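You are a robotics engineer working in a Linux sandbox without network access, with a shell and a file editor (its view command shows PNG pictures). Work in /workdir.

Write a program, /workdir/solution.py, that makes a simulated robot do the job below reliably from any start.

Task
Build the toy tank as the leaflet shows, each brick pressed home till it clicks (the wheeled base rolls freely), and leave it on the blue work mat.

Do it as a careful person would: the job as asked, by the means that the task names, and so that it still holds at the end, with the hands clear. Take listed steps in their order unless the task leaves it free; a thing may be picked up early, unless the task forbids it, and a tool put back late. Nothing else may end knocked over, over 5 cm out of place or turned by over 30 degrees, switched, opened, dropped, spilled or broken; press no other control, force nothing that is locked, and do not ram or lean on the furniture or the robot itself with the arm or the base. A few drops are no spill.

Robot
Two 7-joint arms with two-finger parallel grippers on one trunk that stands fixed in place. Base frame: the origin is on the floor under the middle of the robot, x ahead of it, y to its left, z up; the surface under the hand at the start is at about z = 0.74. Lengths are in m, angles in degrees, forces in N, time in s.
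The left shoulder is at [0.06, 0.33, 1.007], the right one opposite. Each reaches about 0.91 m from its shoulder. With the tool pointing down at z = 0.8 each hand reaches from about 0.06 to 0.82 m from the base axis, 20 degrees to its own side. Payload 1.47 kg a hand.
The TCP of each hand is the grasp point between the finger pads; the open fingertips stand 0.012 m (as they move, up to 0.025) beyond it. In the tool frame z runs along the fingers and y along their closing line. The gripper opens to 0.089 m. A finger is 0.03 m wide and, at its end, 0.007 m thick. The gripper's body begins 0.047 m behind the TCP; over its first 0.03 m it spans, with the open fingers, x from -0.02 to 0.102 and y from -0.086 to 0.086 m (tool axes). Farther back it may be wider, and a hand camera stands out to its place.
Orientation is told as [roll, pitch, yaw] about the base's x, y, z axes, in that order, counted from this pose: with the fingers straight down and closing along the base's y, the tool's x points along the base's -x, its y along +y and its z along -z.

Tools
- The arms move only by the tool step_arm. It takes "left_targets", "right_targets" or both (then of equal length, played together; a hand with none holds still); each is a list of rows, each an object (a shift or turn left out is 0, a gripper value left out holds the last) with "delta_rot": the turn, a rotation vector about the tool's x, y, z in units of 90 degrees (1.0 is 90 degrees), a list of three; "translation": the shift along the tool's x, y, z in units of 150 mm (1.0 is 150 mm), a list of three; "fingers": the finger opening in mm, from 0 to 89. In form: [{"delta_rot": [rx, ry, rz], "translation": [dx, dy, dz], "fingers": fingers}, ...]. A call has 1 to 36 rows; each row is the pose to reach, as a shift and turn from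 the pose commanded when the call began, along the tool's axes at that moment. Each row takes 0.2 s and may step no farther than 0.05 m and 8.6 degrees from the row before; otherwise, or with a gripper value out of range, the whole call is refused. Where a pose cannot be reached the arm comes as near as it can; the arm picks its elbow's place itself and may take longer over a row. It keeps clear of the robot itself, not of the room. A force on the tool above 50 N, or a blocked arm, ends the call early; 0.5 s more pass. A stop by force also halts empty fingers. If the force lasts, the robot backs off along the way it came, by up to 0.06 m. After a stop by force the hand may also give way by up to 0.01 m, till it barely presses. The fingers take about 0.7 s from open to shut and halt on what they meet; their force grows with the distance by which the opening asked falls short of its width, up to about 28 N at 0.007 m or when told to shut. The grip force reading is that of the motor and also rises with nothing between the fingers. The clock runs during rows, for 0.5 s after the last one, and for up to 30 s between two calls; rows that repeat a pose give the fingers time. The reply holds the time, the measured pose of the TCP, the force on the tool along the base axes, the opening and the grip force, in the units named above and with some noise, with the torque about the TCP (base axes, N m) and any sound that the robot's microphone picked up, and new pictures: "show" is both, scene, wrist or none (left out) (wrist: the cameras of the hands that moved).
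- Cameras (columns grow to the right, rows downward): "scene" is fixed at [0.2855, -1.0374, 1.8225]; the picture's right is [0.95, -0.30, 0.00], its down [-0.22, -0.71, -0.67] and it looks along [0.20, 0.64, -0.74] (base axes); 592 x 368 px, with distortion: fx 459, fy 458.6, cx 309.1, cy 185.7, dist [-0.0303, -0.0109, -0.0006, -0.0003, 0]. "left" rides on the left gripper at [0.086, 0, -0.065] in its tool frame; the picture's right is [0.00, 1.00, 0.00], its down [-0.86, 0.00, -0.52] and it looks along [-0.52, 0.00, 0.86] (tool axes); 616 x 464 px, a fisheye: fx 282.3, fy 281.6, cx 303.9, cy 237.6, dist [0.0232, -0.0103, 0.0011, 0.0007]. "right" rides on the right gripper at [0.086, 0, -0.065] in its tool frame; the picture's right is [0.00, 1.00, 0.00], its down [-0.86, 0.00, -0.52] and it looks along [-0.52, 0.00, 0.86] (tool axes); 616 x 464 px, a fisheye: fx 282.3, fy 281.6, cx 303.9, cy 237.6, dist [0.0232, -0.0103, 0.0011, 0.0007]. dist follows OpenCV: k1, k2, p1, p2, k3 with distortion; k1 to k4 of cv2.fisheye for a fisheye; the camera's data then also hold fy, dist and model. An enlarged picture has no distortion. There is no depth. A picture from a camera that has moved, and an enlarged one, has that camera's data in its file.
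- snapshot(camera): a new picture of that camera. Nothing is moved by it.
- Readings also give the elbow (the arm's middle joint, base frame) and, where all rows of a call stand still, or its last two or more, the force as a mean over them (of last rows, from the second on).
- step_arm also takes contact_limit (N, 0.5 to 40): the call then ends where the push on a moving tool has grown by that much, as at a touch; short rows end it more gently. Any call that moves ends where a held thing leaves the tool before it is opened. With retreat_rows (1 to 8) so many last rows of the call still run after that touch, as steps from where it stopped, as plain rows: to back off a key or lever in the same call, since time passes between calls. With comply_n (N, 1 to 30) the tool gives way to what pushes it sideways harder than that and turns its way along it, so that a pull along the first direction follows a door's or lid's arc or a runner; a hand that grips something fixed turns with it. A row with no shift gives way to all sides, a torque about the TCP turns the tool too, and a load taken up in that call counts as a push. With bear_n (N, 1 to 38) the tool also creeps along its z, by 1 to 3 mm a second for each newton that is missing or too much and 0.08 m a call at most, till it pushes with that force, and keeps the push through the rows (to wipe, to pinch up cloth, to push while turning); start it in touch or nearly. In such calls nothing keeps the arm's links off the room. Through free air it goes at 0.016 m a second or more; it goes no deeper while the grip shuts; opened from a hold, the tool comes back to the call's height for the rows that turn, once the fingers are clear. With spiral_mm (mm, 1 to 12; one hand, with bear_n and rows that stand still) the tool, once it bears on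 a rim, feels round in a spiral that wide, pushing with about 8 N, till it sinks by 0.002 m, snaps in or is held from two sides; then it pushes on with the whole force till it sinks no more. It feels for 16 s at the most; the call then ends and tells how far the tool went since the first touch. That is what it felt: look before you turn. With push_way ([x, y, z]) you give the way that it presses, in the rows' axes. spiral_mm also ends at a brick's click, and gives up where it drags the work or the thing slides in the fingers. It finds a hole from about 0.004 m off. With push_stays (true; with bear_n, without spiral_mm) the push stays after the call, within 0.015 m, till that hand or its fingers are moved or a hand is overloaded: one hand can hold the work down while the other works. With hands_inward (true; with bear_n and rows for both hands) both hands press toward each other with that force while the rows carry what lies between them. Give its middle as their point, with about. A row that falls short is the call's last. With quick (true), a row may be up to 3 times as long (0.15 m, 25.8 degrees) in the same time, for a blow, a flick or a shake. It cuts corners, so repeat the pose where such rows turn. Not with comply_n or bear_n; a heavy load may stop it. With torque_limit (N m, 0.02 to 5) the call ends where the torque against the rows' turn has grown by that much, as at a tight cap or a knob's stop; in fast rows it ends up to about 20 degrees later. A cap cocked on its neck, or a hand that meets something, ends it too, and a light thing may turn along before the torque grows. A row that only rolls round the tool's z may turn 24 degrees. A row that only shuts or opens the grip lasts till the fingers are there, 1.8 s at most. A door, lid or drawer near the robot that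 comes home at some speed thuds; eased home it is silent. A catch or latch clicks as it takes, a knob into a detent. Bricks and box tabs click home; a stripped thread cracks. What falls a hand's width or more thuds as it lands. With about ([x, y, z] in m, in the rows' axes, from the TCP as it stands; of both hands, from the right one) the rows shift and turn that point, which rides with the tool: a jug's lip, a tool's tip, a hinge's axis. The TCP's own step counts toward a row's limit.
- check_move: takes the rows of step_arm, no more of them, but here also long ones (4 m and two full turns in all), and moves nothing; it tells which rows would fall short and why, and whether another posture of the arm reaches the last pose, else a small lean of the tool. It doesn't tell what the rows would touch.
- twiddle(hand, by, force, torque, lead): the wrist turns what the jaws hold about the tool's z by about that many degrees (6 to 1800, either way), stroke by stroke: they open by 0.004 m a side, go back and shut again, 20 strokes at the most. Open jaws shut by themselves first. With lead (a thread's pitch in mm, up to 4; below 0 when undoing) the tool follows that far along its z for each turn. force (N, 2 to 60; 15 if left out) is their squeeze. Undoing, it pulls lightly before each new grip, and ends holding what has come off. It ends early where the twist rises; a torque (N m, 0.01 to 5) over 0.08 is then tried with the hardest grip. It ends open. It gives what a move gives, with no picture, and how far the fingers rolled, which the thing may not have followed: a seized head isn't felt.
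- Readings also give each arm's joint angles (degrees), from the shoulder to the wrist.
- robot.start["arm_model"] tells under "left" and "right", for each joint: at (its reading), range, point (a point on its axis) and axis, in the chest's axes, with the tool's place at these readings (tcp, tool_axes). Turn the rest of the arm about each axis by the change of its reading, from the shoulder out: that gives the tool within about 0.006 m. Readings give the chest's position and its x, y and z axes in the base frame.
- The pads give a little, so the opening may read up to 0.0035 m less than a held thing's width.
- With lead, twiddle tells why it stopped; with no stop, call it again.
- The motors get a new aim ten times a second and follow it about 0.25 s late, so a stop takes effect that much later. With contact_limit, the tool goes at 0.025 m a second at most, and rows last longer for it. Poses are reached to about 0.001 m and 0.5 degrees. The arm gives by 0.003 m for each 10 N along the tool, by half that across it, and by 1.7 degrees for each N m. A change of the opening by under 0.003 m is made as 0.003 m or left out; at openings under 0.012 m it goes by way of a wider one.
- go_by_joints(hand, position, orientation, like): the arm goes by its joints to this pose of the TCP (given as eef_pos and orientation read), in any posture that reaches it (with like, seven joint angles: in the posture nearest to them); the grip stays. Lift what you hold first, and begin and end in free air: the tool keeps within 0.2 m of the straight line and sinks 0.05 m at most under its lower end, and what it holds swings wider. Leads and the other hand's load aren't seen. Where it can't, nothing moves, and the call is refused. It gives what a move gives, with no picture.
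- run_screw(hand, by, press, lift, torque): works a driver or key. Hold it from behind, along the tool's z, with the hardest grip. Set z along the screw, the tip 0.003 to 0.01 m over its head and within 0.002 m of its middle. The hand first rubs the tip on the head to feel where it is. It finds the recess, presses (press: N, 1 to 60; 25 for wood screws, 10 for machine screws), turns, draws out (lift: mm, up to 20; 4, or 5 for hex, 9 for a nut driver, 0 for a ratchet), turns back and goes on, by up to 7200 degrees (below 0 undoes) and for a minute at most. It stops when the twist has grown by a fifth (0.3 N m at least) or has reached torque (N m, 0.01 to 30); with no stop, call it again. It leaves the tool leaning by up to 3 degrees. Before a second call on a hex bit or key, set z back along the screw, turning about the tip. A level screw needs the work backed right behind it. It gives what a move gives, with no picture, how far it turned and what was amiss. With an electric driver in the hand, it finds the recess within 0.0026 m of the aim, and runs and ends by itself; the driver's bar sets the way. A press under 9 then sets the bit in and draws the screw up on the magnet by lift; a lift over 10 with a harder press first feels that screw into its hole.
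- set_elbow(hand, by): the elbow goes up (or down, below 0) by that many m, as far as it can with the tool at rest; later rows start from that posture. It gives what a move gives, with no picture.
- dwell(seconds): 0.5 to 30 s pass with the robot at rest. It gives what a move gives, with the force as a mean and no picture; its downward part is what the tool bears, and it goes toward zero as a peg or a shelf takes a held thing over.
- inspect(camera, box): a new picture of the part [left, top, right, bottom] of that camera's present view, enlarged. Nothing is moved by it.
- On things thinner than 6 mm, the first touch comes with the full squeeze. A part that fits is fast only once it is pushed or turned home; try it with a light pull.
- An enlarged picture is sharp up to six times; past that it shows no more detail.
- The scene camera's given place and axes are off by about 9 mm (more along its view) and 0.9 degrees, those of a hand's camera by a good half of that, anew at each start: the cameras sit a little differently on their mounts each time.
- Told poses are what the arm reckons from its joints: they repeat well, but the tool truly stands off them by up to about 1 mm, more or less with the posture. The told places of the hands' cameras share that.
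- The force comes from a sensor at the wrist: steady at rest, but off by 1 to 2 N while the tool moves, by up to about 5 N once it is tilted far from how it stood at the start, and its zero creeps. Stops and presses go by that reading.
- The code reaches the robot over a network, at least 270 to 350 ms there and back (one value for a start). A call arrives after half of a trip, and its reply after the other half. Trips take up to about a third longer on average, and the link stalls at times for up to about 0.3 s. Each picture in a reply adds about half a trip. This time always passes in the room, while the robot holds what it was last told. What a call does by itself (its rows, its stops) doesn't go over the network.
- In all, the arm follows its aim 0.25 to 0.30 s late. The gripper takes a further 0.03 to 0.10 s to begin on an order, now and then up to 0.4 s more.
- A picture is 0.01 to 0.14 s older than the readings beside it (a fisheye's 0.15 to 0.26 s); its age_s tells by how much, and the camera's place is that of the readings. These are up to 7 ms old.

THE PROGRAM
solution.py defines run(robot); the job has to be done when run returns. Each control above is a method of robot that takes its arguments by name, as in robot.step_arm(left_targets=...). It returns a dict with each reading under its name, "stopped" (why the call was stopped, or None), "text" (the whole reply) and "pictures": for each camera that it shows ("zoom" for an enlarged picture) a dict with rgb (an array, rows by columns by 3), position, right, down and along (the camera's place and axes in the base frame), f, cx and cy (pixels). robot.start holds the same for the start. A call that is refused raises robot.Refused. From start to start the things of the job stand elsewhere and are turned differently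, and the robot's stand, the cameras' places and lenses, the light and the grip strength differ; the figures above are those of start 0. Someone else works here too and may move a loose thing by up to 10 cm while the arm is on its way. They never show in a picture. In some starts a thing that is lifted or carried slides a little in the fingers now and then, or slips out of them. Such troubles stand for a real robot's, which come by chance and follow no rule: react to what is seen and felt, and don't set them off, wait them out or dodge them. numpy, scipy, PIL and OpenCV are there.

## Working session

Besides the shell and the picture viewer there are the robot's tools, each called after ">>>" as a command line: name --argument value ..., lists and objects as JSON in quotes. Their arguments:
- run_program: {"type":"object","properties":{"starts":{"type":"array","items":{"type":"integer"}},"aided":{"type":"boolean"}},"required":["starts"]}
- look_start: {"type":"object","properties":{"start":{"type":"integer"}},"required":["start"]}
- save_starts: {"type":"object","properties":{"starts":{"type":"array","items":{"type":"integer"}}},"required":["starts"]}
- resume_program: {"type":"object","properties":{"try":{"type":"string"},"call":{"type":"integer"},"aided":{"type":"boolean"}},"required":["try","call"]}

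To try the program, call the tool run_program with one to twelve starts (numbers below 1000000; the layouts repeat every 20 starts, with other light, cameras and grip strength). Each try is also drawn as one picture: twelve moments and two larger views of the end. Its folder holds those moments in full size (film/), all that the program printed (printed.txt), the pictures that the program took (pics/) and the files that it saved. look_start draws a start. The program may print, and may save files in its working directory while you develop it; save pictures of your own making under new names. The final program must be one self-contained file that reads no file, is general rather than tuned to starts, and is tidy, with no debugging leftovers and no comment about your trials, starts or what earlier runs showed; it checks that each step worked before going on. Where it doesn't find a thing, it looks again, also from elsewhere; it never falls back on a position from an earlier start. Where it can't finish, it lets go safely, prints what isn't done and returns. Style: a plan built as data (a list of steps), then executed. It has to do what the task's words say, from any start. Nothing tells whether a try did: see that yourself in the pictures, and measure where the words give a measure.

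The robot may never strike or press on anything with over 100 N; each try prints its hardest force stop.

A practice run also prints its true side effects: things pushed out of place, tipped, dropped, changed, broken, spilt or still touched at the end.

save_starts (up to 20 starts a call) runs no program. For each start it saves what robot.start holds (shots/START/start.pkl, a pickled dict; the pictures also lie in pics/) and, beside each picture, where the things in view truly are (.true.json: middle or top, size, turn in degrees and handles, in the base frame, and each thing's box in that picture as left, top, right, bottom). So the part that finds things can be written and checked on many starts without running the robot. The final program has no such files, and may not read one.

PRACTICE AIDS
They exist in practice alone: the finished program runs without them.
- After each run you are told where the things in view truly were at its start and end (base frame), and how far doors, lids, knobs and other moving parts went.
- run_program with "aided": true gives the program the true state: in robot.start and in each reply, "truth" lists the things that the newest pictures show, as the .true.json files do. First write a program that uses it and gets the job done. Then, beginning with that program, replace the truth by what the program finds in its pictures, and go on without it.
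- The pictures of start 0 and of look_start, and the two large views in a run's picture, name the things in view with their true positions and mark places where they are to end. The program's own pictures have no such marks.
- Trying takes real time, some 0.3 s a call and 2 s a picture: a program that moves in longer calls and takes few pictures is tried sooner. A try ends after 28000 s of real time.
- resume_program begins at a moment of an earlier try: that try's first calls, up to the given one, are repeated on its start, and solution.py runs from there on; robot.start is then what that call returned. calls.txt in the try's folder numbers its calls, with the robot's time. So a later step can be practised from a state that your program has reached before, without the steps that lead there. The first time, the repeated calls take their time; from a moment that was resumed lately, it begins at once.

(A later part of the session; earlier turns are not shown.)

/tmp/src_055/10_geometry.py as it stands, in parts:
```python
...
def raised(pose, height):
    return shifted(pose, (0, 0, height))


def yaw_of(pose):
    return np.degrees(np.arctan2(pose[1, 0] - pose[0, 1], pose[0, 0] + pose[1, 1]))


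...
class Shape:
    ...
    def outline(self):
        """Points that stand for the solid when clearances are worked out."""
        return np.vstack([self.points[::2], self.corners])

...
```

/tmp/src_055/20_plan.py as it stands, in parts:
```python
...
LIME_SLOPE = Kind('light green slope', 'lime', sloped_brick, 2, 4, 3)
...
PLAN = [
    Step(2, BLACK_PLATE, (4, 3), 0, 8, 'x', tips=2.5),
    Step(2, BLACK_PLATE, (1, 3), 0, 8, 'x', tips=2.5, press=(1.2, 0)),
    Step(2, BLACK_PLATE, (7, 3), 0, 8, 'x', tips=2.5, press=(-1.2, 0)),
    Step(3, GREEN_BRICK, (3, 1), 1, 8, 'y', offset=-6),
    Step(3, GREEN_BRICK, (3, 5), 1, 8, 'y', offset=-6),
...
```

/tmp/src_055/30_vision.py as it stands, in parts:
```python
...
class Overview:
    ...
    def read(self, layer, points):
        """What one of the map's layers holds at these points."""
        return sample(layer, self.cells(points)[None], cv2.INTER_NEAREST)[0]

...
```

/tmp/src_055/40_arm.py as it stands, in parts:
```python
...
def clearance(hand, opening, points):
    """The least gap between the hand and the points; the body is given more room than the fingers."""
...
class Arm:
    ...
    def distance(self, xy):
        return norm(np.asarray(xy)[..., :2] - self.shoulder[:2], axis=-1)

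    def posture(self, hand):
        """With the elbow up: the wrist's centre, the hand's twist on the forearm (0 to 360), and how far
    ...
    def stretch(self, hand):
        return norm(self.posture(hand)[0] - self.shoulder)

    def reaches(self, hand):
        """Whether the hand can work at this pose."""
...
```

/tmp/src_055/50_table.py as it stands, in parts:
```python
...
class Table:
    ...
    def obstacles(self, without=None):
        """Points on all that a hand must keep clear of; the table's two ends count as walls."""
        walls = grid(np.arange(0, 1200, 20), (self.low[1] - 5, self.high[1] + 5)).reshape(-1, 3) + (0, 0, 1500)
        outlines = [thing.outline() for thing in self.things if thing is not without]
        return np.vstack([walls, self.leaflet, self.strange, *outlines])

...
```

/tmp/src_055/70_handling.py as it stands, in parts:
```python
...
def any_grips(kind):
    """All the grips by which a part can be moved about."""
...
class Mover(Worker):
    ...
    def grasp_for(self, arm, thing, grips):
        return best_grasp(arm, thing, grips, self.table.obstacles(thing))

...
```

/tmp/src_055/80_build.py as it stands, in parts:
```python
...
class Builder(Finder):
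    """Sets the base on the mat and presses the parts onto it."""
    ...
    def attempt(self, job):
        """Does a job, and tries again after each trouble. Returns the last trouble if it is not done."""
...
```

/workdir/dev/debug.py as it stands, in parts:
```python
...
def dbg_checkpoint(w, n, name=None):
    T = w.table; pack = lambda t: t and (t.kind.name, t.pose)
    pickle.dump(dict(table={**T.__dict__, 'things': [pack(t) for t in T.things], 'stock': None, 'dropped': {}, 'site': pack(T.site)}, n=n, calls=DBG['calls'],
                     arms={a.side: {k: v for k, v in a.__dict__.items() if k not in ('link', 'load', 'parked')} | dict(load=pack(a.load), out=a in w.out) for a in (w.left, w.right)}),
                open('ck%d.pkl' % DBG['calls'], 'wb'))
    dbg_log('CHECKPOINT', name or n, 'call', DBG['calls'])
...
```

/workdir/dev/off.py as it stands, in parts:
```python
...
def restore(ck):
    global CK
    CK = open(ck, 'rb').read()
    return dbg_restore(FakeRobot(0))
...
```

View /workdir/runs/057_start113/film.png

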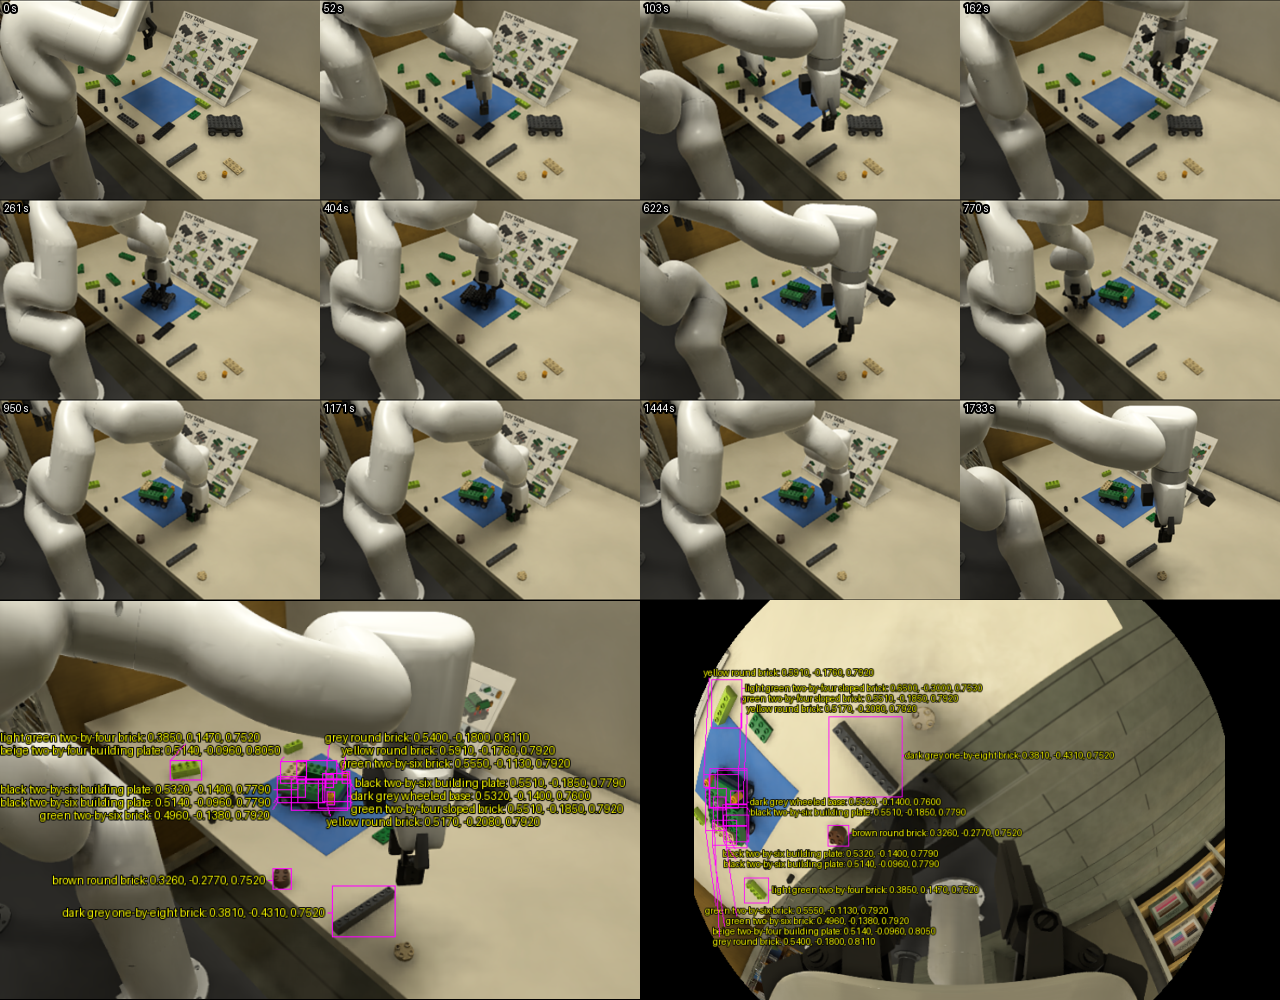

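```bash
cd /workdir; cat src/70_handling.py | grep -v "# DBG"; grep "light green slope" runs/046_start53/log.txt | head -5 | cut -c1-140
```

```text
# --------------------------------------------------------------------------------------- handling

LOOK_HEIGHT, CARRY_HEIGHT = 55.0, 30.0
PITCHES = 0, 12, -12, 24, -24, 36
BASE_GRIP_OFFSET, BASE_GRIP_HEIGHT = 24.0, 27.0


@dataclass(frozen=True)
class Grip:
    """How the fingers hold a part; across, offset and tips are as in a Step."""
    kind: Kind
    across: str
    offset: float
    tips: float
    turn: int = 0           # the hand may be turned half round
    pitch: int = 0          # the hand leans about its closing line, to reach farther
    skew: int = 0           # the fingers come at an angle, and turn the part as they shut

    @property
    def width(self):
        return 2 * self.kind.half[int(self.across == 'y')]

    @property
    def span(self):
        """The opening at which the fingers meet the part."""
        return (self.width + 40 * abs(np.sin(np.radians(self.skew)))) / np.cos(np.radians(self.skew))

    @property
    def awkwardness(self):
        return abs(self.pitch) + 2 * abs(self.skew)

    def hand(self, shut=True):
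        """The hand's pose in the part's frame."""
        x, y, yaw = (self.offset, 0, 0) if self.across == 'y' else (0, self.offset, 90)
        corner = FINGER_HALF_WIDTH * abs(np.sin(np.radians(self.pitch)))
        tips = frame((x, y, self.tips + corner), yaw + self.turn + (0 if shut else self.skew), self.pitch)
        return tips @ frame((0, 0, finger_depth(self.width)))


def any_grips(kind):
    """All the grips by which a part can be moved about."""
    if kind is BASE:
        return [Grip(kind, 'y', side * BASE_GRIP_OFFSET, BASE_GRIP_HEIGHT, 0, pitch)
                for side in (-1, 1) for pitch in (0, 8, -8)]
    grips = []
    for across, width, length in (('x', *kind.half), ('y', *kind.half[::-1])):
        if width < 35 and (across == 'y' or not kind.sloped):
            offsets = (0, length - 16, 16 - length) if length > 20 else (0, 7, -7)
            skews = (0, 18, -18, 36, -36) if length > width else (0,)
            grips += [Grip(kind, across, offset, 1.2 if kind.height == LEVEL else 5.0, turn, pitch, skew)
                      for offset, turn, pitch, skew in product(offsets, range(0, kind.period, 180), PITCHES, skews)]
    return grips


@dataclass
class Grasp:
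    """A grip on a part where it lies."""
    grip: Grip
    pose: np.ndarray        # the part's pose; of a symmetric part, the one that the grip is meant for
    opening: float
    merit: float

    @property
    def hand(self):
        return self.pose @ self.grip.hand(shut=False)


def best_grasp(arm, thing, grips, points):
    """Of the least awkward ways to take a thing, the one that leaves the fingers most room; or None."""
    points = points[norm(points[:, :2] - thing.xy, axis=1) < 330]
    poses = [thing.pose @ frame(yaw=turn) for turn in range(0, 360, thing.kind.period)]
    best = None
    for grip in sorted(grips, key=lambda grip: grip.awkwardness):
        if best and grip.awkwardness > best.grip.awkwardness:
            break
        for pose, hand in zip(poses, poses @ grip.hand(shut=False)):
            if arm.reaches(hand) and arm.reaches(raised(hand, LOOK_HEIGHT)):
                for slack in (16, 12, 8):
                    gap = clearance(raised(hand, -min(grip.tips, 6)), grip.span + slack, points)
                    merit = min(gap, slack / 2) - abs(arm.posture(hand)[1] - 180) / 150 - abs(grip.offset) / 20
                    if gap > 2 and (best is None or merit > best.merit):
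                        best = Grasp(grip, pose, grip.span + slack, merit)
                    if gap > slack / 2:
                        break
    return best


class Mover(Worker):
    """Takes loose parts up and sets them down."""

    def grasp_for(self, arm, thing, grips):
        return best_grasp(arm, thing, grips, self.table.obstacles(thing))

    def look_closely(self, arm, thing, grasp):
        """Makes sure of a part's kind and place from just above it."""
        kind, table = thing.kind, self.table
        view = arm.closeup(raised(thing.pose, kind.height / 2)[:3, 3], norm(kind.half) + 22)
        blockers = table.neighbours(thing.xy, thing)
        pose, share = view.locate(grasp.pose, kind.shape, 5, (-3, 0, 3), table.prior(thing), blockers)
        if share < (FAIR_FIT if kind.peg else GOOD_FIT):
            table.things.remove(thing)
            raise Trouble(f'the {kind.name} is not where it was', thing.xy)
        grasp.pose = frame((*pose[:2, 3], table.ground(pose[:2, 3])), yaw_of(grasp.pose if kind.peg else pose))
        thing.pose = grasp.pose

    def pick(self, arm, thing, grasp):
        """Takes a part up. The fingertips feel for the table first, so that they grip at the right height."""
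        grip, table = grasp.grip, self.table
        self.go(arm, raised(grasp.hand, LOOK_HEIGHT), grasp.opening)
        self.look_closely(arm, thing, grasp)
        hand = grasp.hand
        arm.move(raised(hand, LOOK_HEIGHT), raised(hand, thing.kind.height - grip.tips + 12))
        drop = arm.aim[2, 3] - hand[2, 3]
        table.things.remove(thing)
        if thing.kind is BASE:
            blocked = arm.touch((drop, 2)) and arm.pose[2, 3] > hand[2, 3] + 1.5
        else:
            spare = grip.tips + (finger_depth(grip.width) - finger_depth(arm.opening)) * hand[2, 2]
            met = arm.touch((drop + spare - 3, 4), (drop + spare + 7, 1.2))
            error = arm.pose[2, 3] + spare - hand[2, 3]
            blocked = not met or abs(error) > 3.2
            if error > 1 and -60 < table.inside_mat(thing.xy) < 0:
                error -= MAT_THICKNESS
            hand = raised(hand, error)
        if blocked:
            raise Trouble(f'the fingers did not get down beside the {thing.kind.name}', thing.xy)
        arm.move(hand)
        self.take_hold(arm, thing.kind, hand, grip.hand(), grip.width)
        arm.move(raised(hand, CARRY_HEIGHT))

    def take_hold(self, arm, kind, hand, hold, width):
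        """Shuts the fingers on a part. The hand should be at the pose hand, which is hold in the part's frame."""
        opening = arm.opening
        arm.grip(0)
        if not -4.5 < arm.opening - width < 2:
            arm.grip(opening)
            raise Trouble(f'the {kind.name} was not gripped', hand[:2, 3])
        arm.load = Thing(kind, shifted(inv(hold), (inv(arm.pose) @ hand)[:3, 3] * (1, 0, 1)))

    def put_down(self, arm, pose):
        """Sets the held part down at this pose. Returns it as it stands."""
        load, width = arm.load, arm.opening
        hand = pose @ inv(load.pose)
        self.go(arm, raised(hand, CARRY_HEIGHT))
        if not arm.touch((CARRY_HEIGHT - 4, 4), (CARRY_HEIGHT + 5, 1.2)) or arm.pose[2, 3] > hand[2, 3] + 14:
            raise Trouble(f'the {load.kind.name} did not come down on the table', pose[:2, 3])
        stands = arm.pose @ load.pose
        arm.aim = arm.pose
        arm.load = None
        arm.grip(width + 12)
        arm.move(raised(hand, LOOK_HEIGHT))
        return Thing(load.kind, frame((*stands[:2, 3], pose[2, 3]), yaw_of(stands)))

    def free_spot(self, arm, start, load, opening, suits, rest=np.eye(4)):
        """A clear place that suits, at which a hand that holds this load can set it down in its resting pose."""
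        table, right, kind = self.table, self.right, load.kind
        if lowest(rest @ inv(load.pose), opening) < -6:
            raise Trouble(f'the {kind.name} cannot be set down as it is held')
        points = np.vstack([table.obstacles(), table.site.outline()])
        nearest, tall = cKDTree(points[:, :2]), cKDTree(points[points[:, 2] > table.height + 150, :2])
        spots = grid(np.arange(table.low[0] + 30, table.mat[0, 3] + 200, 14),
                     np.arange(table.low[1] + 130, table.high[1] - 130, 14)).reshape(-1, 3)
        spots = spots[(np.minimum(arm.distance(spots), right.distance(spots)) > 230) & (arm.distance(spots) < 700)]
        far = np.maximum(arm.distance(spots), right.distance(spots))
        way = norm(spots[:, :2] - table.site.xy, axis=1) + norm(spots[:, :2] - start[:2, 3], axis=1)
        options = []
        for turn in range(-180, 180, 30):
            yaw = yaw_of(start @ load.pose @ inv(rest)) + turn
            feet = spots[:, None] + apply(frame(yaw=yaw) @ rest, kind.footprint + kind.middle)
            room, inside = nearest.query(feet[..., :2], distance_upper_bound=50)[0].min(1), table.inside_mat(feet)
            level = (inside > 7).all(1) | (inside < -9).all(1)
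            fine = (room > 16) & level & (feet[..., 0].min(1) > table.low[0] + 30)
            cost = 0.2 * way + 0.1 * abs(turn) - 5 * np.minimum(room, 50) + np.maximum(far - 620, 0)
            options += [(cost[i], *spots[i, :2], yaw) for i in np.flatnonzero(fine)]
        poses = (frame((x, y, table.ground((x, y))), yaw) @ rest for _, x, y, yaw in sorted(options))
        for pose in islice((pose for pose in poses if arm.reaches(pose @ inv(load.pose))), 3000):
            hand = pose @ inv(load.pose)
            wrist, twist, _ = arm.posture(hand)
            if (arm.reaches(raised(hand, LOOK_HEIGHT)) and abs(twist - 180) < 155 and tall.query(wrist[:2])[0] > 120
                    and clearance(hand, opening + 12, points) > 6 and suits(pose)):
                return pose
        raise Trouble(f'there is no free place for the {kind.name}')

    def set_aside(self, arm, suits=lambda pose: True):
        self.table.things.append(self.put_down(arm, self.free_spot(arm, arm.aim, arm.load, arm.opening, suits)))

    def shift(self, thing, then):
        """Takes a part to where the right hand can get one of these grips on it; or clears the way to it."""
        def suits(pose):
            points = np.vstack([self.table.obstacles(), self.table.site.outline()])
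            later = best_grasp(self.right, Thing(thing.kind, pose), then, points)
            return later and later.merit > 2.5

        grips = any_grips(thing.kind)
        arms = sorted((self.left, self.right), key=lambda arm: arm.distance(thing.xy))
        for arm in arms:
            grasp = self.grasp_for(arm, thing, grips)
            if grasp:
                self.pick(arm, thing, grasp)
                self.set_aside(arm, suits)
                return
        others = [other for other in self.table.parts() if other is not thing and norm(other.xy - thing.xy) < 130]
        for other in sorted(others, key=lambda other: norm(other.xy - thing.xy)):
            if any(self.grasp_for(arm, other, any_grips(other.kind)) for arm in arms):
                return self.shift(other, any_grips(other.kind))
        self.table.things.remove(thing)
        raise Trouble(f'the {thing.kind.name} cannot be gripped where it lies', thing.xy)
[121|114]     guess 22 light green slope [668.07 234.94 741.04] share 0.61 shown 360
[121|122]     guess 25 light green slope [419.43 317.71 741.02] share 0.87 shown 367
[121|125]     guess 26 light green slope [385.63 147.12 741.44] share 0.76 shown 360
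[131|139]     guess 31 light green slope [419.26 318.14 740.74] share 0.88 shown 355
[145|158]     guess 33 light green slope [ 413.33 -300.12  741.12] share 0.37 shown 368
```

```bash
cd /workdir && grep -n "def fetch" -B2 -A32 src/75_strays.py; grep -n "def standing" -A32 src/75_strays.py; grep -n "def find\b" -A24 src/*.py; head -3 runs/057_start113/calls.txt; awk '$0 ~ /[0-9]/' runs/057_start113/calls.txt | sed -n '470,530p' | cut -c1-110
```

```text
245-        raise Trouble(f'the {kind.name} could not be stood up')
246-
247:    def fetch(self, grips):
248-        """Gets a part into the right hand by one of these grips."""
249-        table, kind = self.table, grips[0].kind
250-        for _ in range(5):
251-            thing = self.standing(kind)
252-            grasp = self.grasp_for(self.right, thing, grips)
253-            if grasp and (kind is BASE or table.stands_level(thing)):
254-                dbg_log('fetch', kind.name, thing.xy, grasp.grip.turn, grasp.opening, grasp.merit)  # DBG
255-                self.pick(self.right, thing, grasp)
256-                return
257-            self.shift(thing, grips)
258-        raise Trouble(f'the {kind.name} could not be fetched')
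237:    def standing(self, kind):
238-        """The handiest thing of this kind, once all of them stand on the table."""
239-        for _ in range(6):
240-            thing = self.find(kind)
241-            if self.table.stands(thing):
242-                self.table.dropped.pop(kind, None)
243-                return thing
244-            self.stand_up(thing)
245-        raise Trouble(f'the {kind.name} could not be stood up')
246-
247-    def fetch(self, grips):
248-        """Gets a part into the right hand by one of these grips."""
249-        table, kind = self.table, grips[0].kind
250-        for _ in range(5):
251-            thing = self.standing(kind)
252-            grasp = self.grasp_for(self.right, thing, grips)
253-            if grasp and (kind is BASE or table.stands_level(thing)):
254-                dbg_log('fetch', kind.name, thing.xy, grasp.grip.turn, grasp.opening, grasp.merit)  # DBG
255-                self.pick(self.right, thing, grasp)
256-                return
257-            self.shift(thing, grips)
258-        raise Trouble(f'the {kind.name} could not be fetched')
src/75_strays.py:174:    def find(self, kind):
src/75_strays.py-175-        """Accounts for all things of this kind. Returns one that has to be stood up, or else the handiest."""
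src/75_strays.py-176-        table, found = self.table, []
src/75_strays.py-177-        for _ in self.searches(kind):
src/75_strays.py-178-            found = [thing for thing in table.things if thing.kind is kind]
src/75_strays.py-179-            if len(found) == table.stock.count(kind):
src/75_strays.py-180-                break
src/75_strays.py-181-        if not found:
src/75_strays.py-182-            raise Missing(f'no {kind.name} was found')
src/75_strays.py-183-        return min(found, key=lambda thing: (table.stands(thing), self.right.distance(thing.xy)))
src/75_strays.py-184-
src/75_strays.py-185-    def turning_for(self, thing):
src/75_strays.py-186-        """A hand, a way for it to take a part that does not stand on the table, and where to set that down."""
src/75_strays.py-187-        table, kind = self.table, thing.kind
src/75_strays.py-188-        others = table.obstacles(thing)
src/75_strays.py-189-        others = others[norm(others[:, :2] - thing.xy, axis=1) < 330]
src/75_strays.py-190-        points = np.vstack([others, thing.outline()])
src/75_strays.py-191-        arms, hopeless = sorted((self.left, self.right), key=lambda arm: arm.distance(thing.xy)), set()
src/75_strays.py-192-        for way, arm in product(turnings(thing, table.ground(thing.outline()).max()), arms):
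src/75_strays.py-193-            hand, lean = thing.pose @ way.hold, (arm, round(tilt_of(way.rest @ way.hold)))
src/75_strays.py-194-            if (lean not in hopeless and arm.reaches(hand) and arm.reaches(raised(hand, LOOK_HEIGHT))
src/75_strays.py-195-                    and clearance(hand, way.width, others) > 1
src/75_strays.py-196-                    and all(clearance(raised(hand, up), way.width + 12, points) > 1 for up in (0, 8, 16, 30))):
src/75_strays.py-197-                later = turnings(Thing(kind, way.rest), 0)[:1]
src/75_strays.py-198-                with suppress(Trouble):
1 0.2 s snapshot
2 0.8 s snapshot
3 2.2 s set_elbow
470 889.6 s step_arm
471 891.1 s step_arm
472 891.5 s inspect
473 893.6 s step_arm
474 897.0 s step_arm
475 898.5 s step_arm
476 900.5 s step_arm
477 902.1 s step_arm
478 904.0 s step_arm
479 907.5 s step_arm
480 909.2 s step_arm
481 911.0 s step_arm
482 912.6 s step_arm
483 912.9 s inspect
484 915.0 s step_arm
485 917.8 s step_arm
486 919.3 s step_arm
487 921.0 s step_arm
488 922.8 s step_arm
489 924.5 s step_arm
490 928.4 s step_arm
491 930.1 s step_arm
492 932.0 s step_arm
493 933.6 s step_arm
494 933.9 s inspect
495 936.1 s step_arm
496 939.2 s step_arm
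497 940.8 s step_arm
498 942.9 s step_arm
499 944.6 s step_arm
500 946.4 s step_arm
501 950.2 s step_arm
502 951.9 s step_arm
503 953.8 s step_arm
504 955.4 s step_arm
505 957.3 s step_arm
506 959.7 s step_arm
507 960.1 s inspect
508 962.2 s step_arm
509 965.4 s step_arm
510 967.0 s step_arm
511 968.8 s step_arm
512 970.5 s step_arm
513 972.2 s step_arm
514 976.1 s step_arm
515 977.7 s step_arm
516 979.6 s step_arm
517 981.1 s step_arm
518 981.6 s inspect
519 983.7 s step_arm
520 986.7 s step_arm
521 988.2 s step_arm
522 990.2 s step_arm
523 991.9 s step_arm
524 993.6 s step_arm
525 997.3 s step_arm
526 999.0 s step_arm
527 1000.9 s step_arm
528 1002.5 s step_arm
529 1002.8 s inspect
530 1004.9 s step_arm
```

```bash
cd /workdir && cat > dev/t_upto.py <<'EOF'
def run(robot):
    builder = Builder(robot)
    jobs = [builder.get_bearings, builder.take_stock, builder.set_base, *[partial(builder.add, step) for step in PLAN[:10]]]
    for number, job in enumerate(jobs):
        dbg_checkpoint(builder, number - 3) if number > 1 else None
        if builder.attempt(job): return
    dbg_checkpoint(builder, 10)
EOF
python dev/build.py dev/t_upto.py; cat src/50_table.py | grep -v "# DBG" | sed -n 1,110p
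```

```text
# ------------------------------------------------------------------------------------------ table

LEAFLET_WIDTH, LEAFLET_HEIGHT, LEAFLET_LEAN = 420.0, 270.0, 27.0
SURVEY_HEIGHT, RELIEF_CELL = 260.0, 1.5


class Table:
    """What is known about the table and the things on it."""

    def __init__(self):
        self.height, self.white = 740.0, None
        self.low, self.high = np.full(2, np.inf), np.full(2, -np.inf)
        self.mat, self.mat_half = None, None
        self.leaflet = np.zeros((0, 3))
        self.stock = [BASE] + [step.kind for step in PLAN]      # what must be there
        self.things = []                                        # what has been found of it
        self.strange = np.zeros((0, 3))                         # points on what could not be made out
        self.dropped = {}                                       # where a kind of part left a hand
        self.site = None                                        # the finished tank, where it is to stand

    def parts(self):
        return [thing for thing in self.things if not thing.kind.is_tank]

    def tanks(self):
        return [thing for thing in self.things if thing.kind.is_tank]

    def beware(self, points):
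        self.strange = np.vstack([self.strange, points])

    def lose(self, thing):
        """Forgets a thing that has gone from its place, and keeps clear of where it may be."""
        steps = np.arange(-150, 151, 15)
        self.things.remove(thing)
        self.beware(grid(steps, steps).reshape(-1, 3) + (*thing.xy, thing.outline()[:, 2].max()))

    def inside_mat(self, points):
        """How far inside the mat's rim these points are."""
        points = np.asarray(points)[..., :2]
        return (self.mat_half - np.abs((points - self.mat[:2, 3]) @ self.mat[:2, :2])).min(-1)

    def mat_corners(self):
        """A frame at each corner of the mat, on the table, with its x and y along the rim."""
        signs = (-1, -1), (1, -1), (1, 1), (-1, 1)
        return [self.mat @ frame((*(self.mat_half * sign), -MAT_THICKNESS), 90 * i) for i, sign in enumerate(signs)]

    def ground(self, xy):
        return self.height + MAT_THICKNESS * (self.inside_mat(xy) > 0)

    def stands(self, thing):
        """Whether a thing stands upright, and on nothing but the table or the mat."""
        return tilt_of(thing.pose) < 5 and thing.pose[2, 3] < self.height + MAT_THICKNESS + 2.5

    def stands_level(self, thing):
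        """Whether a thing stands all on the mat or all beside it."""
        inside = self.inside_mat(thing.feet())
        return inside.min() > -3 or inside.max() < -1.5

    def prior(self, thing):
        return ON_TABLE if self.stands_level(thing) else ON_RIM

    def relief(self, corner, count):
        """The heights of the table and of the known things, on a square grid that begins at this corner."""
        steps = np.arange(count) * RELIEF_CELL
        heights = self.ground(grid(steps, steps) + (*corner, 0)).astype(np.float32)
        pieces = [apply(thing.pose, piece) for thing in self.things for piece in thing.shape.pieces]
        for piece in sorted(pieces, key=lambda piece: piece[:, 2].max()):
            cells = ((piece[:, :2] - corner) / RELIEF_CELL).round().astype(np.int32)
            cv2.fillConvexPoly(heights, cv2.convexHull(cells[:, ::-1].copy()), piece[:, 2].max())
        return heights

    def strange_spots(self):
        """The middles of the patches that could not be made out, the biggest first."""
        points, spots = self.strange[:, :2], []
        while len(points):
            crowds = cKDTree(points).query_ball_point(points, 50, return_length=True)
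            near = norm(points - points[crowds.argmax()], axis=1) < 70
            spots.append(points[near].mean(0))
            points = points[~near]
        return spots

    def obstacles(self, without=None):
        """Points on all that a hand must keep clear of; the table's two ends count as walls."""
        walls = grid(np.arange(0, 1200, 20), (self.low[1] - 5, self.high[1] + 5)).reshape(-1, 3) + (0, 0, 1500)
        outlines = [thing.outline() for thing in self.things if thing is not without]
        return np.vstack([walls, self.leaflet, self.strange, *outlines])

    def note_extent(self, overview):
        if overview.top.any():
            low, high = np.percentile(overview.points[overview.top][:, :2], (0.1, 99.9), axis=0)
            self.low, self.high = np.minimum(self.low, low), np.maximum(self.high, high)

    def note_mat(self, overview):
        """Tells whether the whole mat is in this overview."""
        points = overview.points[overview.mat][:, :2].astype(np.float32)
        if len(points) * overview.CELL ** 2 < 6000:
            return False
        middle, size, turn = cv2.minAreaRect(points)
        self.mat, self.mat_half = frame((*middle, self.height + MAT_THICKNESS), turn), np.array(size) / 2 + 2
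        return bool(overview.seen[cv2.dilate(overview.mat.astype(np.uint8), disc(9)) > 0].all())

    def note_leaflet(self, overview):
        """Finds the leaflet by the long dark line along its foot, behind the mat."""
        light = np.log(overview.colours.mean(2)).astype(np.float32)
        depths, sides = np.arange(95, 330, 1.5), np.arange(-420, 420, 3.0)
        best, foot = 0.45, None
        for turn in np.arange(-30, 30.1, 0.5):
            place = frame(self.mat[:3, 3], turn)
            band = sample(light, overview.cells(apply(place, grid(depths, sides))))
```

>>> run_program --starts '[113]'

```text
start 113: the program ran to its end; ended at 923 s after 490 calls; force stops 0; side effects: none; picture: runs/058_start113/film.png
truly, at the start (base frame, m): blue work mat top [0.55, -0.15, 0.742], turned -90.0 degrees; dark grey wheeled base middle [0.597, -0.446, 0.758], turned -46.0 degrees; black two-by-six building plate middle [0.371, 0.051, 0.745], turned -123.0 degrees; black two-by-six building plate middle [0.358, -0.157, 0.745], turned 93.0 degrees; black two-by-six building plate middle [0.42, -0.3, 0.746], turned 6.0 degrees; green two-by-six brick middle [0.664, 0.249, 0.752], turned 102.0 degrees; green two-by-six brick middle [0.481, 0.117, 0.752], turned 82.0 degrees; yellow round brick middle [0.535, 0.029, 0.752], turned -28.0 degrees; yellow round brick middle [0.419, -0.579, 0.752], turned -152.0 degrees; green two-by-four sloped brick middle [0.419, 0.316, 0.752], turned 150.0 degrees; beige two-by-four building plate middle [0.47, -0.578, 0.745], turned 83.0 degrees; grey round brick middle [0.386, -0.075, 0.752], turned 100.0 degrees; light green two-by-four sloped brick middle [0.65, -0.3, 0.753], turned 0.0 degrees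; light green two-by-four brick middle [0.385, 0.147, 0.752], turned 158.0 degrees; brown round brick middle [0.326, -0.277, 0.752], turned -44.0 degrees; dark grey one-by-eight brick middle [0.381, -0.431, 0.752], turned -5.0 degrees
truly, at the end (base frame, m): blue work mat top [0.55, -0.15, 0.742], turned -90.0 degrees; dark grey wheeled base middle [0.538, -0.146, 0.76], turned -69.0 degrees; black two-by-six building plate middle [0.556, -0.191, 0.779], turned -159.0 degrees; black two-by-six building plate middle [0.538, -0.146, 0.779], turned 21.0 degrees; black two-by-six building plate middle [0.521, -0.101, 0.779], turned 21.0 degrees; green two-by-six brick middle [0.562, -0.119, 0.792], turned 111.0 degrees; green two-by-six brick middle [0.503, -0.143, 0.792], turned 111.0 degrees; yellow round brick middle [0.596, -0.184, 0.792], turned -37.0 degrees; yellow round brick middle [0.522, -0.213, 0.792], turned -100.0 degrees; green two-by-four sloped brick middle [0.556, -0.191, 0.792], turned -69.0 degrees; beige two-by-four building plate middle [0.521, -0.101, 0.805], turned -159.0 degrees; grey round brick middle [0.546, -0.186, 0.811], turned 74.0 degrees; light green two-by-four sloped brick middle [0.65, -0.3, 0.753], turned 0.0 degrees; light green two-by-four brick middle [0.385, 0.147, 0.752], turned 158.0 degrees; brown round brick middle [0.326, -0.277, 0.752], turned -44.0 degrees; dark grey one-by-eight brick middle [0.381, -0.431, 0.752], turned -5.0 degrees
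```

```bash
cd /workdir && grep "CHECKP" runs/058_start113/log.txt | tail -1; grep -i "leaflet\|site" runs/058_start113/log.txt | cut -c1-160; grep -i "leaflet\|site" runs/046_start53/log.txt | cut -c1-160; grep -A4 "STEP 10" runs/046_start53/log.txt | cut -c1-140; sed -n 110,135p src/50_table.py; grep -n "def dbg_checkpoint" -A28 dev/*.py | cut -c1-170 | head -50; grep -n "def clearance" -B22 -A22 src/*.py | cut -d- -f3- | head -70
```

```text
[922|648] CHECKPOINT 10 call 490
[16|11] leaflet [157.9  -14.05] -4.00 0.91
[75|43] leaflet [156.52 -12.32] -4.50 0.92
[200|141] site [-20.   0.] -69.06 503.73 13.87
[15|14] leaflet [161.   -12.67] -4.50 0.87
[72|65] leaflet [157.9  -14.05] -4.00 0.85
[182|241] site [-20.   0.] -68.77 503.33 13.66
[877|878] STEP 10 light green slope
[877|878] shift right light green slope [ 651.21 -299.43] y -7 12
[881|881]   close look light green slope [-0.59  0.75  0.88  1.09  0.08  1.35] 0.92
[887|884]   reply right stopped in row 14 (right hand): the force on the tool changed by as much as was asked; the commanded pose now lies o
[887|884]   table touch True 1.88 [-1.  -1.3  1.5]
            band = sample(light, overview.cells(apply(place, grid(depths, sides))))
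            dark = np.clip((np.minimum(band[:-8], band[8:]) - band[4:-4]) / 0.08, 0, 1)
            along = cv2.blur(dark, (int(LEAFLET_WIDTH / 3), 1), borderType=cv2.BORDER_CONSTANT)
            merit = along - depths[4:-4, None] / 2000
            row, column = np.unravel_index(merit.argmax(), merit.shape)
            if merit[row, column] > best:
                best, foot = merit[row, column], place @ frame((depths[row + 4] - 7, sides[column], 0))
        if foot is None:
            return False
        face = grid(np.arange(0, LEAFLET_HEIGHT + 1, 15), np.linspace(-0.53, 0.53, 30) * LEAFLET_WIDTH).reshape(-1, 3)
        self.leaflet = apply(foot, np.c_[face[:, 0] * np.tan(np.radians(LEAFLET_LEAN)), face[:, 1], face[:, 0]])
        dbg_log('leaflet', foot[:2, 3] - self.mat[:2, 3], yaw_of(foot), best)  # DBG
        return True

    def neighbours(self, xy, without=None):
        """The things that may hide a part at this place, as blockers."""
        return [(thing.pose, thing.shape) for thing in self.things
                if thing is not without and norm(thing.xy - xy) < 170]

    def blobs(self, overview):
        """The patches of an overview that nothing known accounts for, biggest first."""
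        known = np.zeros(overview.seen.shape, np.uint8)
        for points in [thing.outline() for thing in self.things] + [self.leaflet]:
            known |= overview.shadow(points)
        rest = overview.covered & (overview.inside > 0) & (cv2.dilate(overview.hull().astype(np.uint8), disc(7)) > 0)
        rest = cv2.morphologyEx((rest & (cv2.dilate(known, disc(7)) == 0)).astype(np.uint8), cv2.MORPH_OPEN, disc(9))
dev/debug.py:38:def dbg_checkpoint(w, n, name=None):
dev/debug.py-39-    T = w.table; pack = lambda t: t and (t.kind.name, t.pose)
dev/debug.py-40-    pickle.dump(dict(table={**T.__dict__, 'things': [pack(t) for t in T.things], 'stock': None, 'dropped': {}, 'site': pack(T.site)}, n=n, calls=DBG['call
dev/debug.py-41-                     arms={a.side: {k: v for k, v in a.__dict__.items() if k not in ('link', 'load', 'parked')} | dict(load=pack(a.load), out=a in w.out) 
dev/debug.py-42-                open('ck%d.pkl' % DBG['calls'], 'wb'))
dev/debug.py-43-    dbg_log('CHECKPOINT', name or n, 'call', DBG['calls'])
dev/debug.py-44-def dbg_restore(robot):
dev/debug.py-45-    st = pickle.loads(CK); n = st['n']; K = {k.name: k for k in [BASE] + [s.kind for s in PLAN]}; K['tank'] = tank_after(PLAN[:max(n, 0)]); un = lambda p:
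dev/debug.py-46-    w = Builder.__new__(Builder); w.link = Link(robot); w.out = set(); DBG['link'] = w.link; DBG['calls'] = st['calls']
dev/debug.py-47-    for side, d in st['arms'].items():
dev/debug.py-48-        a = Arm.__new__(Arm); a.neighbour = np.array([320., 480 * (-1 if side == 'left' else 1)]); a.shunned = []; a.__dict__.update(d); a.link = w.link; 
dev/debug.py-49-        if d['out']: w.out.add(a)
dev/debug.py-50-    T = w.table = Table(); stock = T.stock; T.__dict__.update(st['table'])
dev/debug.py-51-    if 'loose' in st['table']: T.things = T.loose + ([('tank', T.tank[1])] if T.tank else []); del T.loose, T.tank
dev/debug.py-52-    T.things = [un(p) for p in T.things]; T.site = T.site and Thing(tank_after(PLAN), T.site[1])
dev/debug.py-53-    T.stock = stock if n < 0 else [K['tank']] + [s.kind for s in PLAN[n:]]
dev/debug.py-54-    w.tank = next((t for t in T.things if t.kind is K['tank']), None); w.placed = None; w.done = PLAN[:max(n, 0)]; w.link.home = max(n, 0); w.unheard = 0;
dev/debug.py-55-    if 'left_eef_pos' not in w.link.reply: w.link.call('dwell', seconds=0.5)
dev/debug.py-56-    return w, n
dev/debug.py-57-def dbg_hunt(table, kind, xy):
dev/debug.py-58-    pickle.dump(dict(table={**table.__dict__, 'things': [(t.kind.name, t.pose) for t in table.things], 'stock': len(table.stock), 'dropped': {}, 'site': N
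                             (-45, 45, -span, span, 70), (-75, 75, -75, 75, 130)])


def hand_solids(opening):
    """The corners of the lower ends of the hand's columns."""
    return [np.stack(np.meshgrid((x0, x1), (y0, y1), (foot, foot + max(foot, 40))), -1).reshape(-1, 3)
            for x0, x1, y0, y1, foot in hand_boxes(opening)]


def lowest(hand, opening):
    """How low the fingertips reach, or the hand's body with some room round it."""
    corners = np.vstack(hand_solids(opening))
    return (apply(hand, corners)[:, 2] - 5 * (corners[:, 2] > 30)).min()


def finger_shape(opening):
    fingers = Shape()
    for x0, x1, y0, y1, foot in hand_boxes(opening)[:6]:
        fingers.box(x0 - 0.7, x1 + 0.7, y0 - 0.5, y1 + 0.7, foot - 0.7, 60, edges=False)
    return fingers


src/40_arm.py:49:def clearance(hand, opening, points):
    """The least gap between the hand and the points; the body is given more room than the fingers."""
    points = points[norm(points[:, :2] - hand[:2, 3] - 120 * hand[:2, 2], axis=1) < 260]
    x, y, z = apply(inv(hand), points).T[..., None]
    x0, x1, y0, y1, foot = hand_boxes(opening).T
    gaps = np.max([x0 - x, x - x1, y0 - y, y - y1, foot - z], 0) - np.where(foot > 30, 6, 0)
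    return gaps.min(initial=50.0)


def line(start, goal, step):
    """Poses that lead straight to the goal in steps of at most this length."""
    change = params(inv(start) @ goal)
    count = int(max(1, np.ceil(norm(change[:3]) / step), np.ceil(norm(change[3:]) / 8)))
    return [start @ nudge(change * (i + 1) / count) for i in range(count)]


def upright(hand):
    """The pose from which a hand leans steeply, and to which it returns."""
    return raised(levelled(hand), 30)


class Link:
    """The robot, with its newest readings and a count of the bricks that have clicked home and not popped loose."""
```

```bash
cd /workdir && sed -n 1,30p src/40_arm.py; cat dev/off.py | head -40; ls dev
```

```text
# ------------------------------------------------------------------------------------------- arms

# Hand frame: at the TCP, z from the fingertips to the wrist, y along the closing line, x away from the camera.
HAND_TO_TOOL = np.diag([-1.0, 1, -1, 1])
CAMERA = frame((-86, 0, 65), yaw=90, roll=148.96)
WIDEST, FINGER_HALF_WIDTH, EASY_REACH = 89.0, 15.5, 440.0
TWIST_MARGIN, FOREARM_CRANK, STEEP = 12.0, 12.7, 42.0
TOUCH_FORCE = 4.0
GIVE_ALONG, GIVE_ACROSS = 0.42, 0.17     # mm for each N that the hand presses down with


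def finger_depth(opening):
    """How far the fingertips stand beyond the TCP."""
    return float(np.interp(opening, [0, 16, 32, 48, 64, 70, 89], [24.1, 25, 24.7, 23, 20, 18.4, 12.2]))


def hand_boxes(opening):
    """The hand as columns (x0, x1, y0, y1, foot) that reach upward: six for the fingers, then the body."""
    tip, inner, span = -finger_depth(opening), opening / 2, max(opening / 2 + 42, 62)
    boxes = []
    for wide, y0, y1, foot in ((FINGER_HALF_WIDTH, 0, 7, 0), (9.5, 0, 13.5, 11), (17, -2, 22, 38)):
        boxes += [(-wide, wide, inner + y0, inner + y1, tip + foot),
                  (-wide, wide, -inner - y1, -inner - y0, tip + foot)]
    return np.array(boxes + [(-20, 20, -span, span, 32), (-104, 0, -30, 30, 45),
                             (-45, 45, -span, span, 70), (-75, 75, -75, 75, 130)])


def hand_solids(opening):
"""offline helpers: exec(open('dev/off.py').read())"""
import glob,pickle,sys,os,re
exec(''.join(open(f).read() for f in sorted(glob.glob('/workdir/src/*.py'))))
exec(open('/workdir/dev/debug.py').read())
def dbg_log(*a):
    if DBG.get('say'): print(*[('%.2f' % x if isinstance(x, float) else x) for x in a])
def load(f):
    d=pickle.load(open(f,'rb')); d['picture']['rgb']=cv2.imdecode(d['picture']['rgb'],1); return d
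def view_of(d):
    if d['what']=='wide': return Overview(d['picture'],d['hand']@d['mount'],d['a'])
    return (Closeup if d['what']=='zoom' else WideView)(d['picture'],d['hand'],d['hand']@d['mount'],finger_shape(d['opening']))
def pics(run): return sorted(glob.glob(f'{run}/p[0-9]*.pkl'))
KIND={k.name:k for k in [BASE]+[s.kind for s in PLAN]}
class FakeRobot:
    class Refused(Exception): pass
    def __init__(self, start=11): self.start = pickle.load(open(f'/workdir/shots/{start}/start.pkl', 'rb'))
def restore(ck):
    global CK
    CK = open(ck, 'rb').read()
    return dbg_restore(FakeRobot(0))
def hunt_case(run, n):
    h = pickle.load(open(f'/workdir/runs/{run}/h%03d.pkl' % n, 'rb')); T = Table(); T.__dict__.update(h['table'])
    K = dict(KIND); K['tank'] = tank_after(PLAN[:20 - h['table']['stock']])
    T.things = [Thing(K[a], b) for a, b in T.things]
    return [view_of(load(f'/workdir/runs/{run}/p%03d.pkl' % i)) for i in (n - 1, n)], T, K[h['kind']], h['xy']
arm.py
base.py
bias.py
build.py
cmp.py
colours.py
debug.py
ed.py
fk.py
geo.py
lg.sh
lt.sh
mk.sh
mont.py
names.py
off.py
plan_sim.py
pushes.py
raw.py
sum.sh
t_base.py
t_bear.py
t_drop.py
t_elbow.py
t_first.py
t_go.py
t_moved.py
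t_noclick.py
t_off.py
t_peg.py
t_pop.py
t_slope.py
t_spiral.py
t_survey.py
t_tank.py
t_upto.py
t_vern.py
tries.py
```

```bash
cd /workdir && cat > /tmp/a.py <<'EOF'
exec(open('/workdir/dev/off.py').read())
np.set_printoptions(precision=1, suppress=True)
w, n = restore('/workdir/runs/058_start113/ck490.pkl')
T = w.table
thing = [t for t in T.things if t.kind is LIME_SLOPE][0]
print(thing.xy, yaw_of(thing.pose), 'shoulder', w.right.shoulder, w.right.distance(thing.xy), w.left.distance(thing.xy))
for t in T.things:
    if norm(t.xy - thing.xy) < 220: print(' ', t.kind.name, t.xy - thing.xy, round(yaw_of(t.pose)))
print('strange', len(T.strange), 'leaflet gap', cKDTree(T.leaflet[:, :2]).query(thing.outline()[:, :2])[0].min())
arm = w.right
for grip in any_grips(LIME_SLOPE):
    if grip.skew or grip.offset != -7: continue
    hand = thing.pose @ grip.hand(shut=False)
    low = raised(hand, -5)
    gaps = {name: round(clearance(low, grip.span + 8, p), 1) for name, p in (('leaflet', T.leaflet), ('tank', w.tank.outline()), ('all', T.obstacles(thing)))}
    print(grip.turn, grip.pitch, arm.reaches(hand), arm.reaches(raised(hand, 55)), np.round(arm.posture(hand)[1:], 2), round(arm.stretch(hand)), gaps)
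print(w.grasp_for(arm, thing, any_grips(LIME_SLOPE)))
EOF
python /tmp/a.py; cat dev/plan_sim.py | head -40
```

```text
[384.5 146.9] -112.10649687772293 shoulder [  60.  -329.8 1007.2] 576.6230788129964 372.85213710530877
  light green slope [0. 0.] -112
  black round brick [  12. -173.] 0
  black round brick [ -52.2 -192.7] 0
strange 0 leaflet gap 317.51923008947347
0 0 True True [192.1   0.7] 507 {'leaflet': np.float64(50.0), 'tank': np.float64(50.0), 'all': np.float64(50.0)}
0 12 True True [196.2   0.4] 455 {'leaflet': np.float64(50.0), 'tank': np.float64(50.0), 'all': np.float64(50.0)}
0 -12 True True [190.4   0.9] 564 {'leaflet': np.float64(50.0), 'tank': np.float64(50.0), 'all': np.float64(50.0)}
0 24 False False [205.8   0.1] 411 {'leaflet': np.float64(50.0), 'tank': np.float64(50.0), 'all': np.float64(50.0)}
0 -24 True True [190.   1.] 621 {'leaflet': np.float64(50.0), 'tank': np.float64(50.0), 'all': np.float64(50.0)}
0 36 False False [206.8  -0.3] 377 {'leaflet': np.float64(50.0), 'tank': np.float64(50.0), 'all': np.float64(39.1)}
180 0 True True [12.1  0.7] 507 {'leaflet': np.float64(50.0), 'tank': np.float64(50.0), 'all': np.float64(45.0)}
180 12 False False [10.4  0.9] 564 {'leaflet': np.float64(50.0), 'tank': np.float64(50.0), 'all': np.float64(50.0)}
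180 -12 True True [16.2  0.4] 455 {'leaflet': np.float64(50.0), 'tank': np.float64(50.0), 'all': np.float64(38.8)}
180 24 False False [10.  1.] 621 {'leaflet': np.float64(50.0), 'tank': np.float64(50.0), 'all': np.float64(50.0)}
180 -24 False False [25.8  0.1] 411 {'leaflet': np.float64(50.0), 'tank': np.float64(50.0), 'all': np.float64(33.0)}
180 36 False False [11.3  0.9] 676 {'leaflet': np.float64(50.0), 'tank': np.float64(50.0), 'all': np.float64(50.0)}
Grasp(grip=Grip(kind=<__main__.Kind object at 0x7f478319b950>, across='y', offset=0, tips=5.0, turn=0, pitch=0, skew=0), pose=array([[ -0.4,   0.9,   0. , 384.5],
       [ -0.9,  -0.4,  -0. , 146.9],
       [ -0. ,  -0. ,   1. , 740.5],
       [  0. ,   0. ,   0. ,   1. ]]), opening=np.float64(79.6), merit=np.float64(7.918098387703116))
exec(open('/workdir/dev/off.py').read())
sys.path.insert(0,'/workdir/dev'); from cmp import truth
NAME={'dark grey wheeled base':(BASE,0),'black two-by-six building plate':(BLACK_PLATE,90),'green two-by-six brick':(GREEN_BRICK,0),'yellow round brick':(YELLOW_PEG,0),'green two-by-four sloped brick':(GREEN_SLOPE,0),'beige two-by-four building plate':(BEIGE_PLATE,90),'grey round brick':(GREY_PEG,0),'light green two-by-four sloped brick':(LIME_SLOPE,0),'light green two-by-four brick':(LIME_BRICK,90),'brown round brick':(BROWN_DRUM,0),'dark grey one-by-eight brick':(BARREL,0)}
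import json,time
class FakeRobot:
    class Refused(Exception): pass
    def __init__(s,n): s.start=pickle.load(open(f'/workdir/shots/{n}/start.pkl','rb'))
    def snapshot(s,camera): return {'pictures':{camera:None}}
class Fake(Builder):
    log=[]
    def pick(self,arm,thing,grasp):
        self.table.loose.remove(thing); arm.load=Thing(thing.kind,inv(grasp.grip.hand())); arm.aim=raised(grasp.hand,30)
        if grasp.grip.pitch or grasp.merit<3: self.log.append(f'{thing.kind.name}/{arm.side[0]} p{grasp.grip.pitch} s{grasp.grip.skew} m{grasp.merit:.1f}')
    def put_down(self,arm,pose):
        l=arm.load; arm.load=None; self.n[arm.side]+=1; return Thing(l.kind,pose,l.shape)
for s in map(int,sys.argv[1:] or range(20)):
    t0=time.time(); w=Fake(FakeRobot(s)); T=w.table; w.log=[]; w.n={'left':0,'right':0}
    for a in (w.left,w.right): a.link.reply[a.side+'_width']=0.032
    m=json.load(open(glob.glob(f'/workdir/shots/{s}/pics/*scene*.true.json')[0]))['things'][0]['top']
    T.mat=frame(np.array(m)*1000); T.mat_half=np.array([120,135.]); T.low=T.mat[:2,3]+(-240,-700); T.high=T.mat[:2,3]+(400,700)
    face = grid(np.arange(0, 271, 15), np.linspace(-0.53, 0.53, 30) * 420).reshape(-1, 3)
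    T.leaflet=apply(shifted(T.mat,(215,0)), np.c_[face[:, 0] * 0.5, face[:, 1], face[:, 0]])
    for n,p,yaw in truth(s):
        k,o=NAME[n]; T.loose.append(Thing(k,frame((*p[:2],T.ground(p)),yaw+o)))
    try:
        w.set_base()
        for st in PLAN:
            if any(t.kind is st.kind for t in T.loose):
                w.fetch(w.grips_for(st)); w.right.load=None
            T.tank.shape=T.tank.shape.joined(st.kind.shape,st.slot)
    except Trouble as e: w.log.append('TROUBLE '+str(e))
    print(s,(T.site.xy-T.mat[:2,3]).round(),round(w.right.distance(T.site.xy)),w.n,w.log,'%.1fs'%(time.time()-t0))
```

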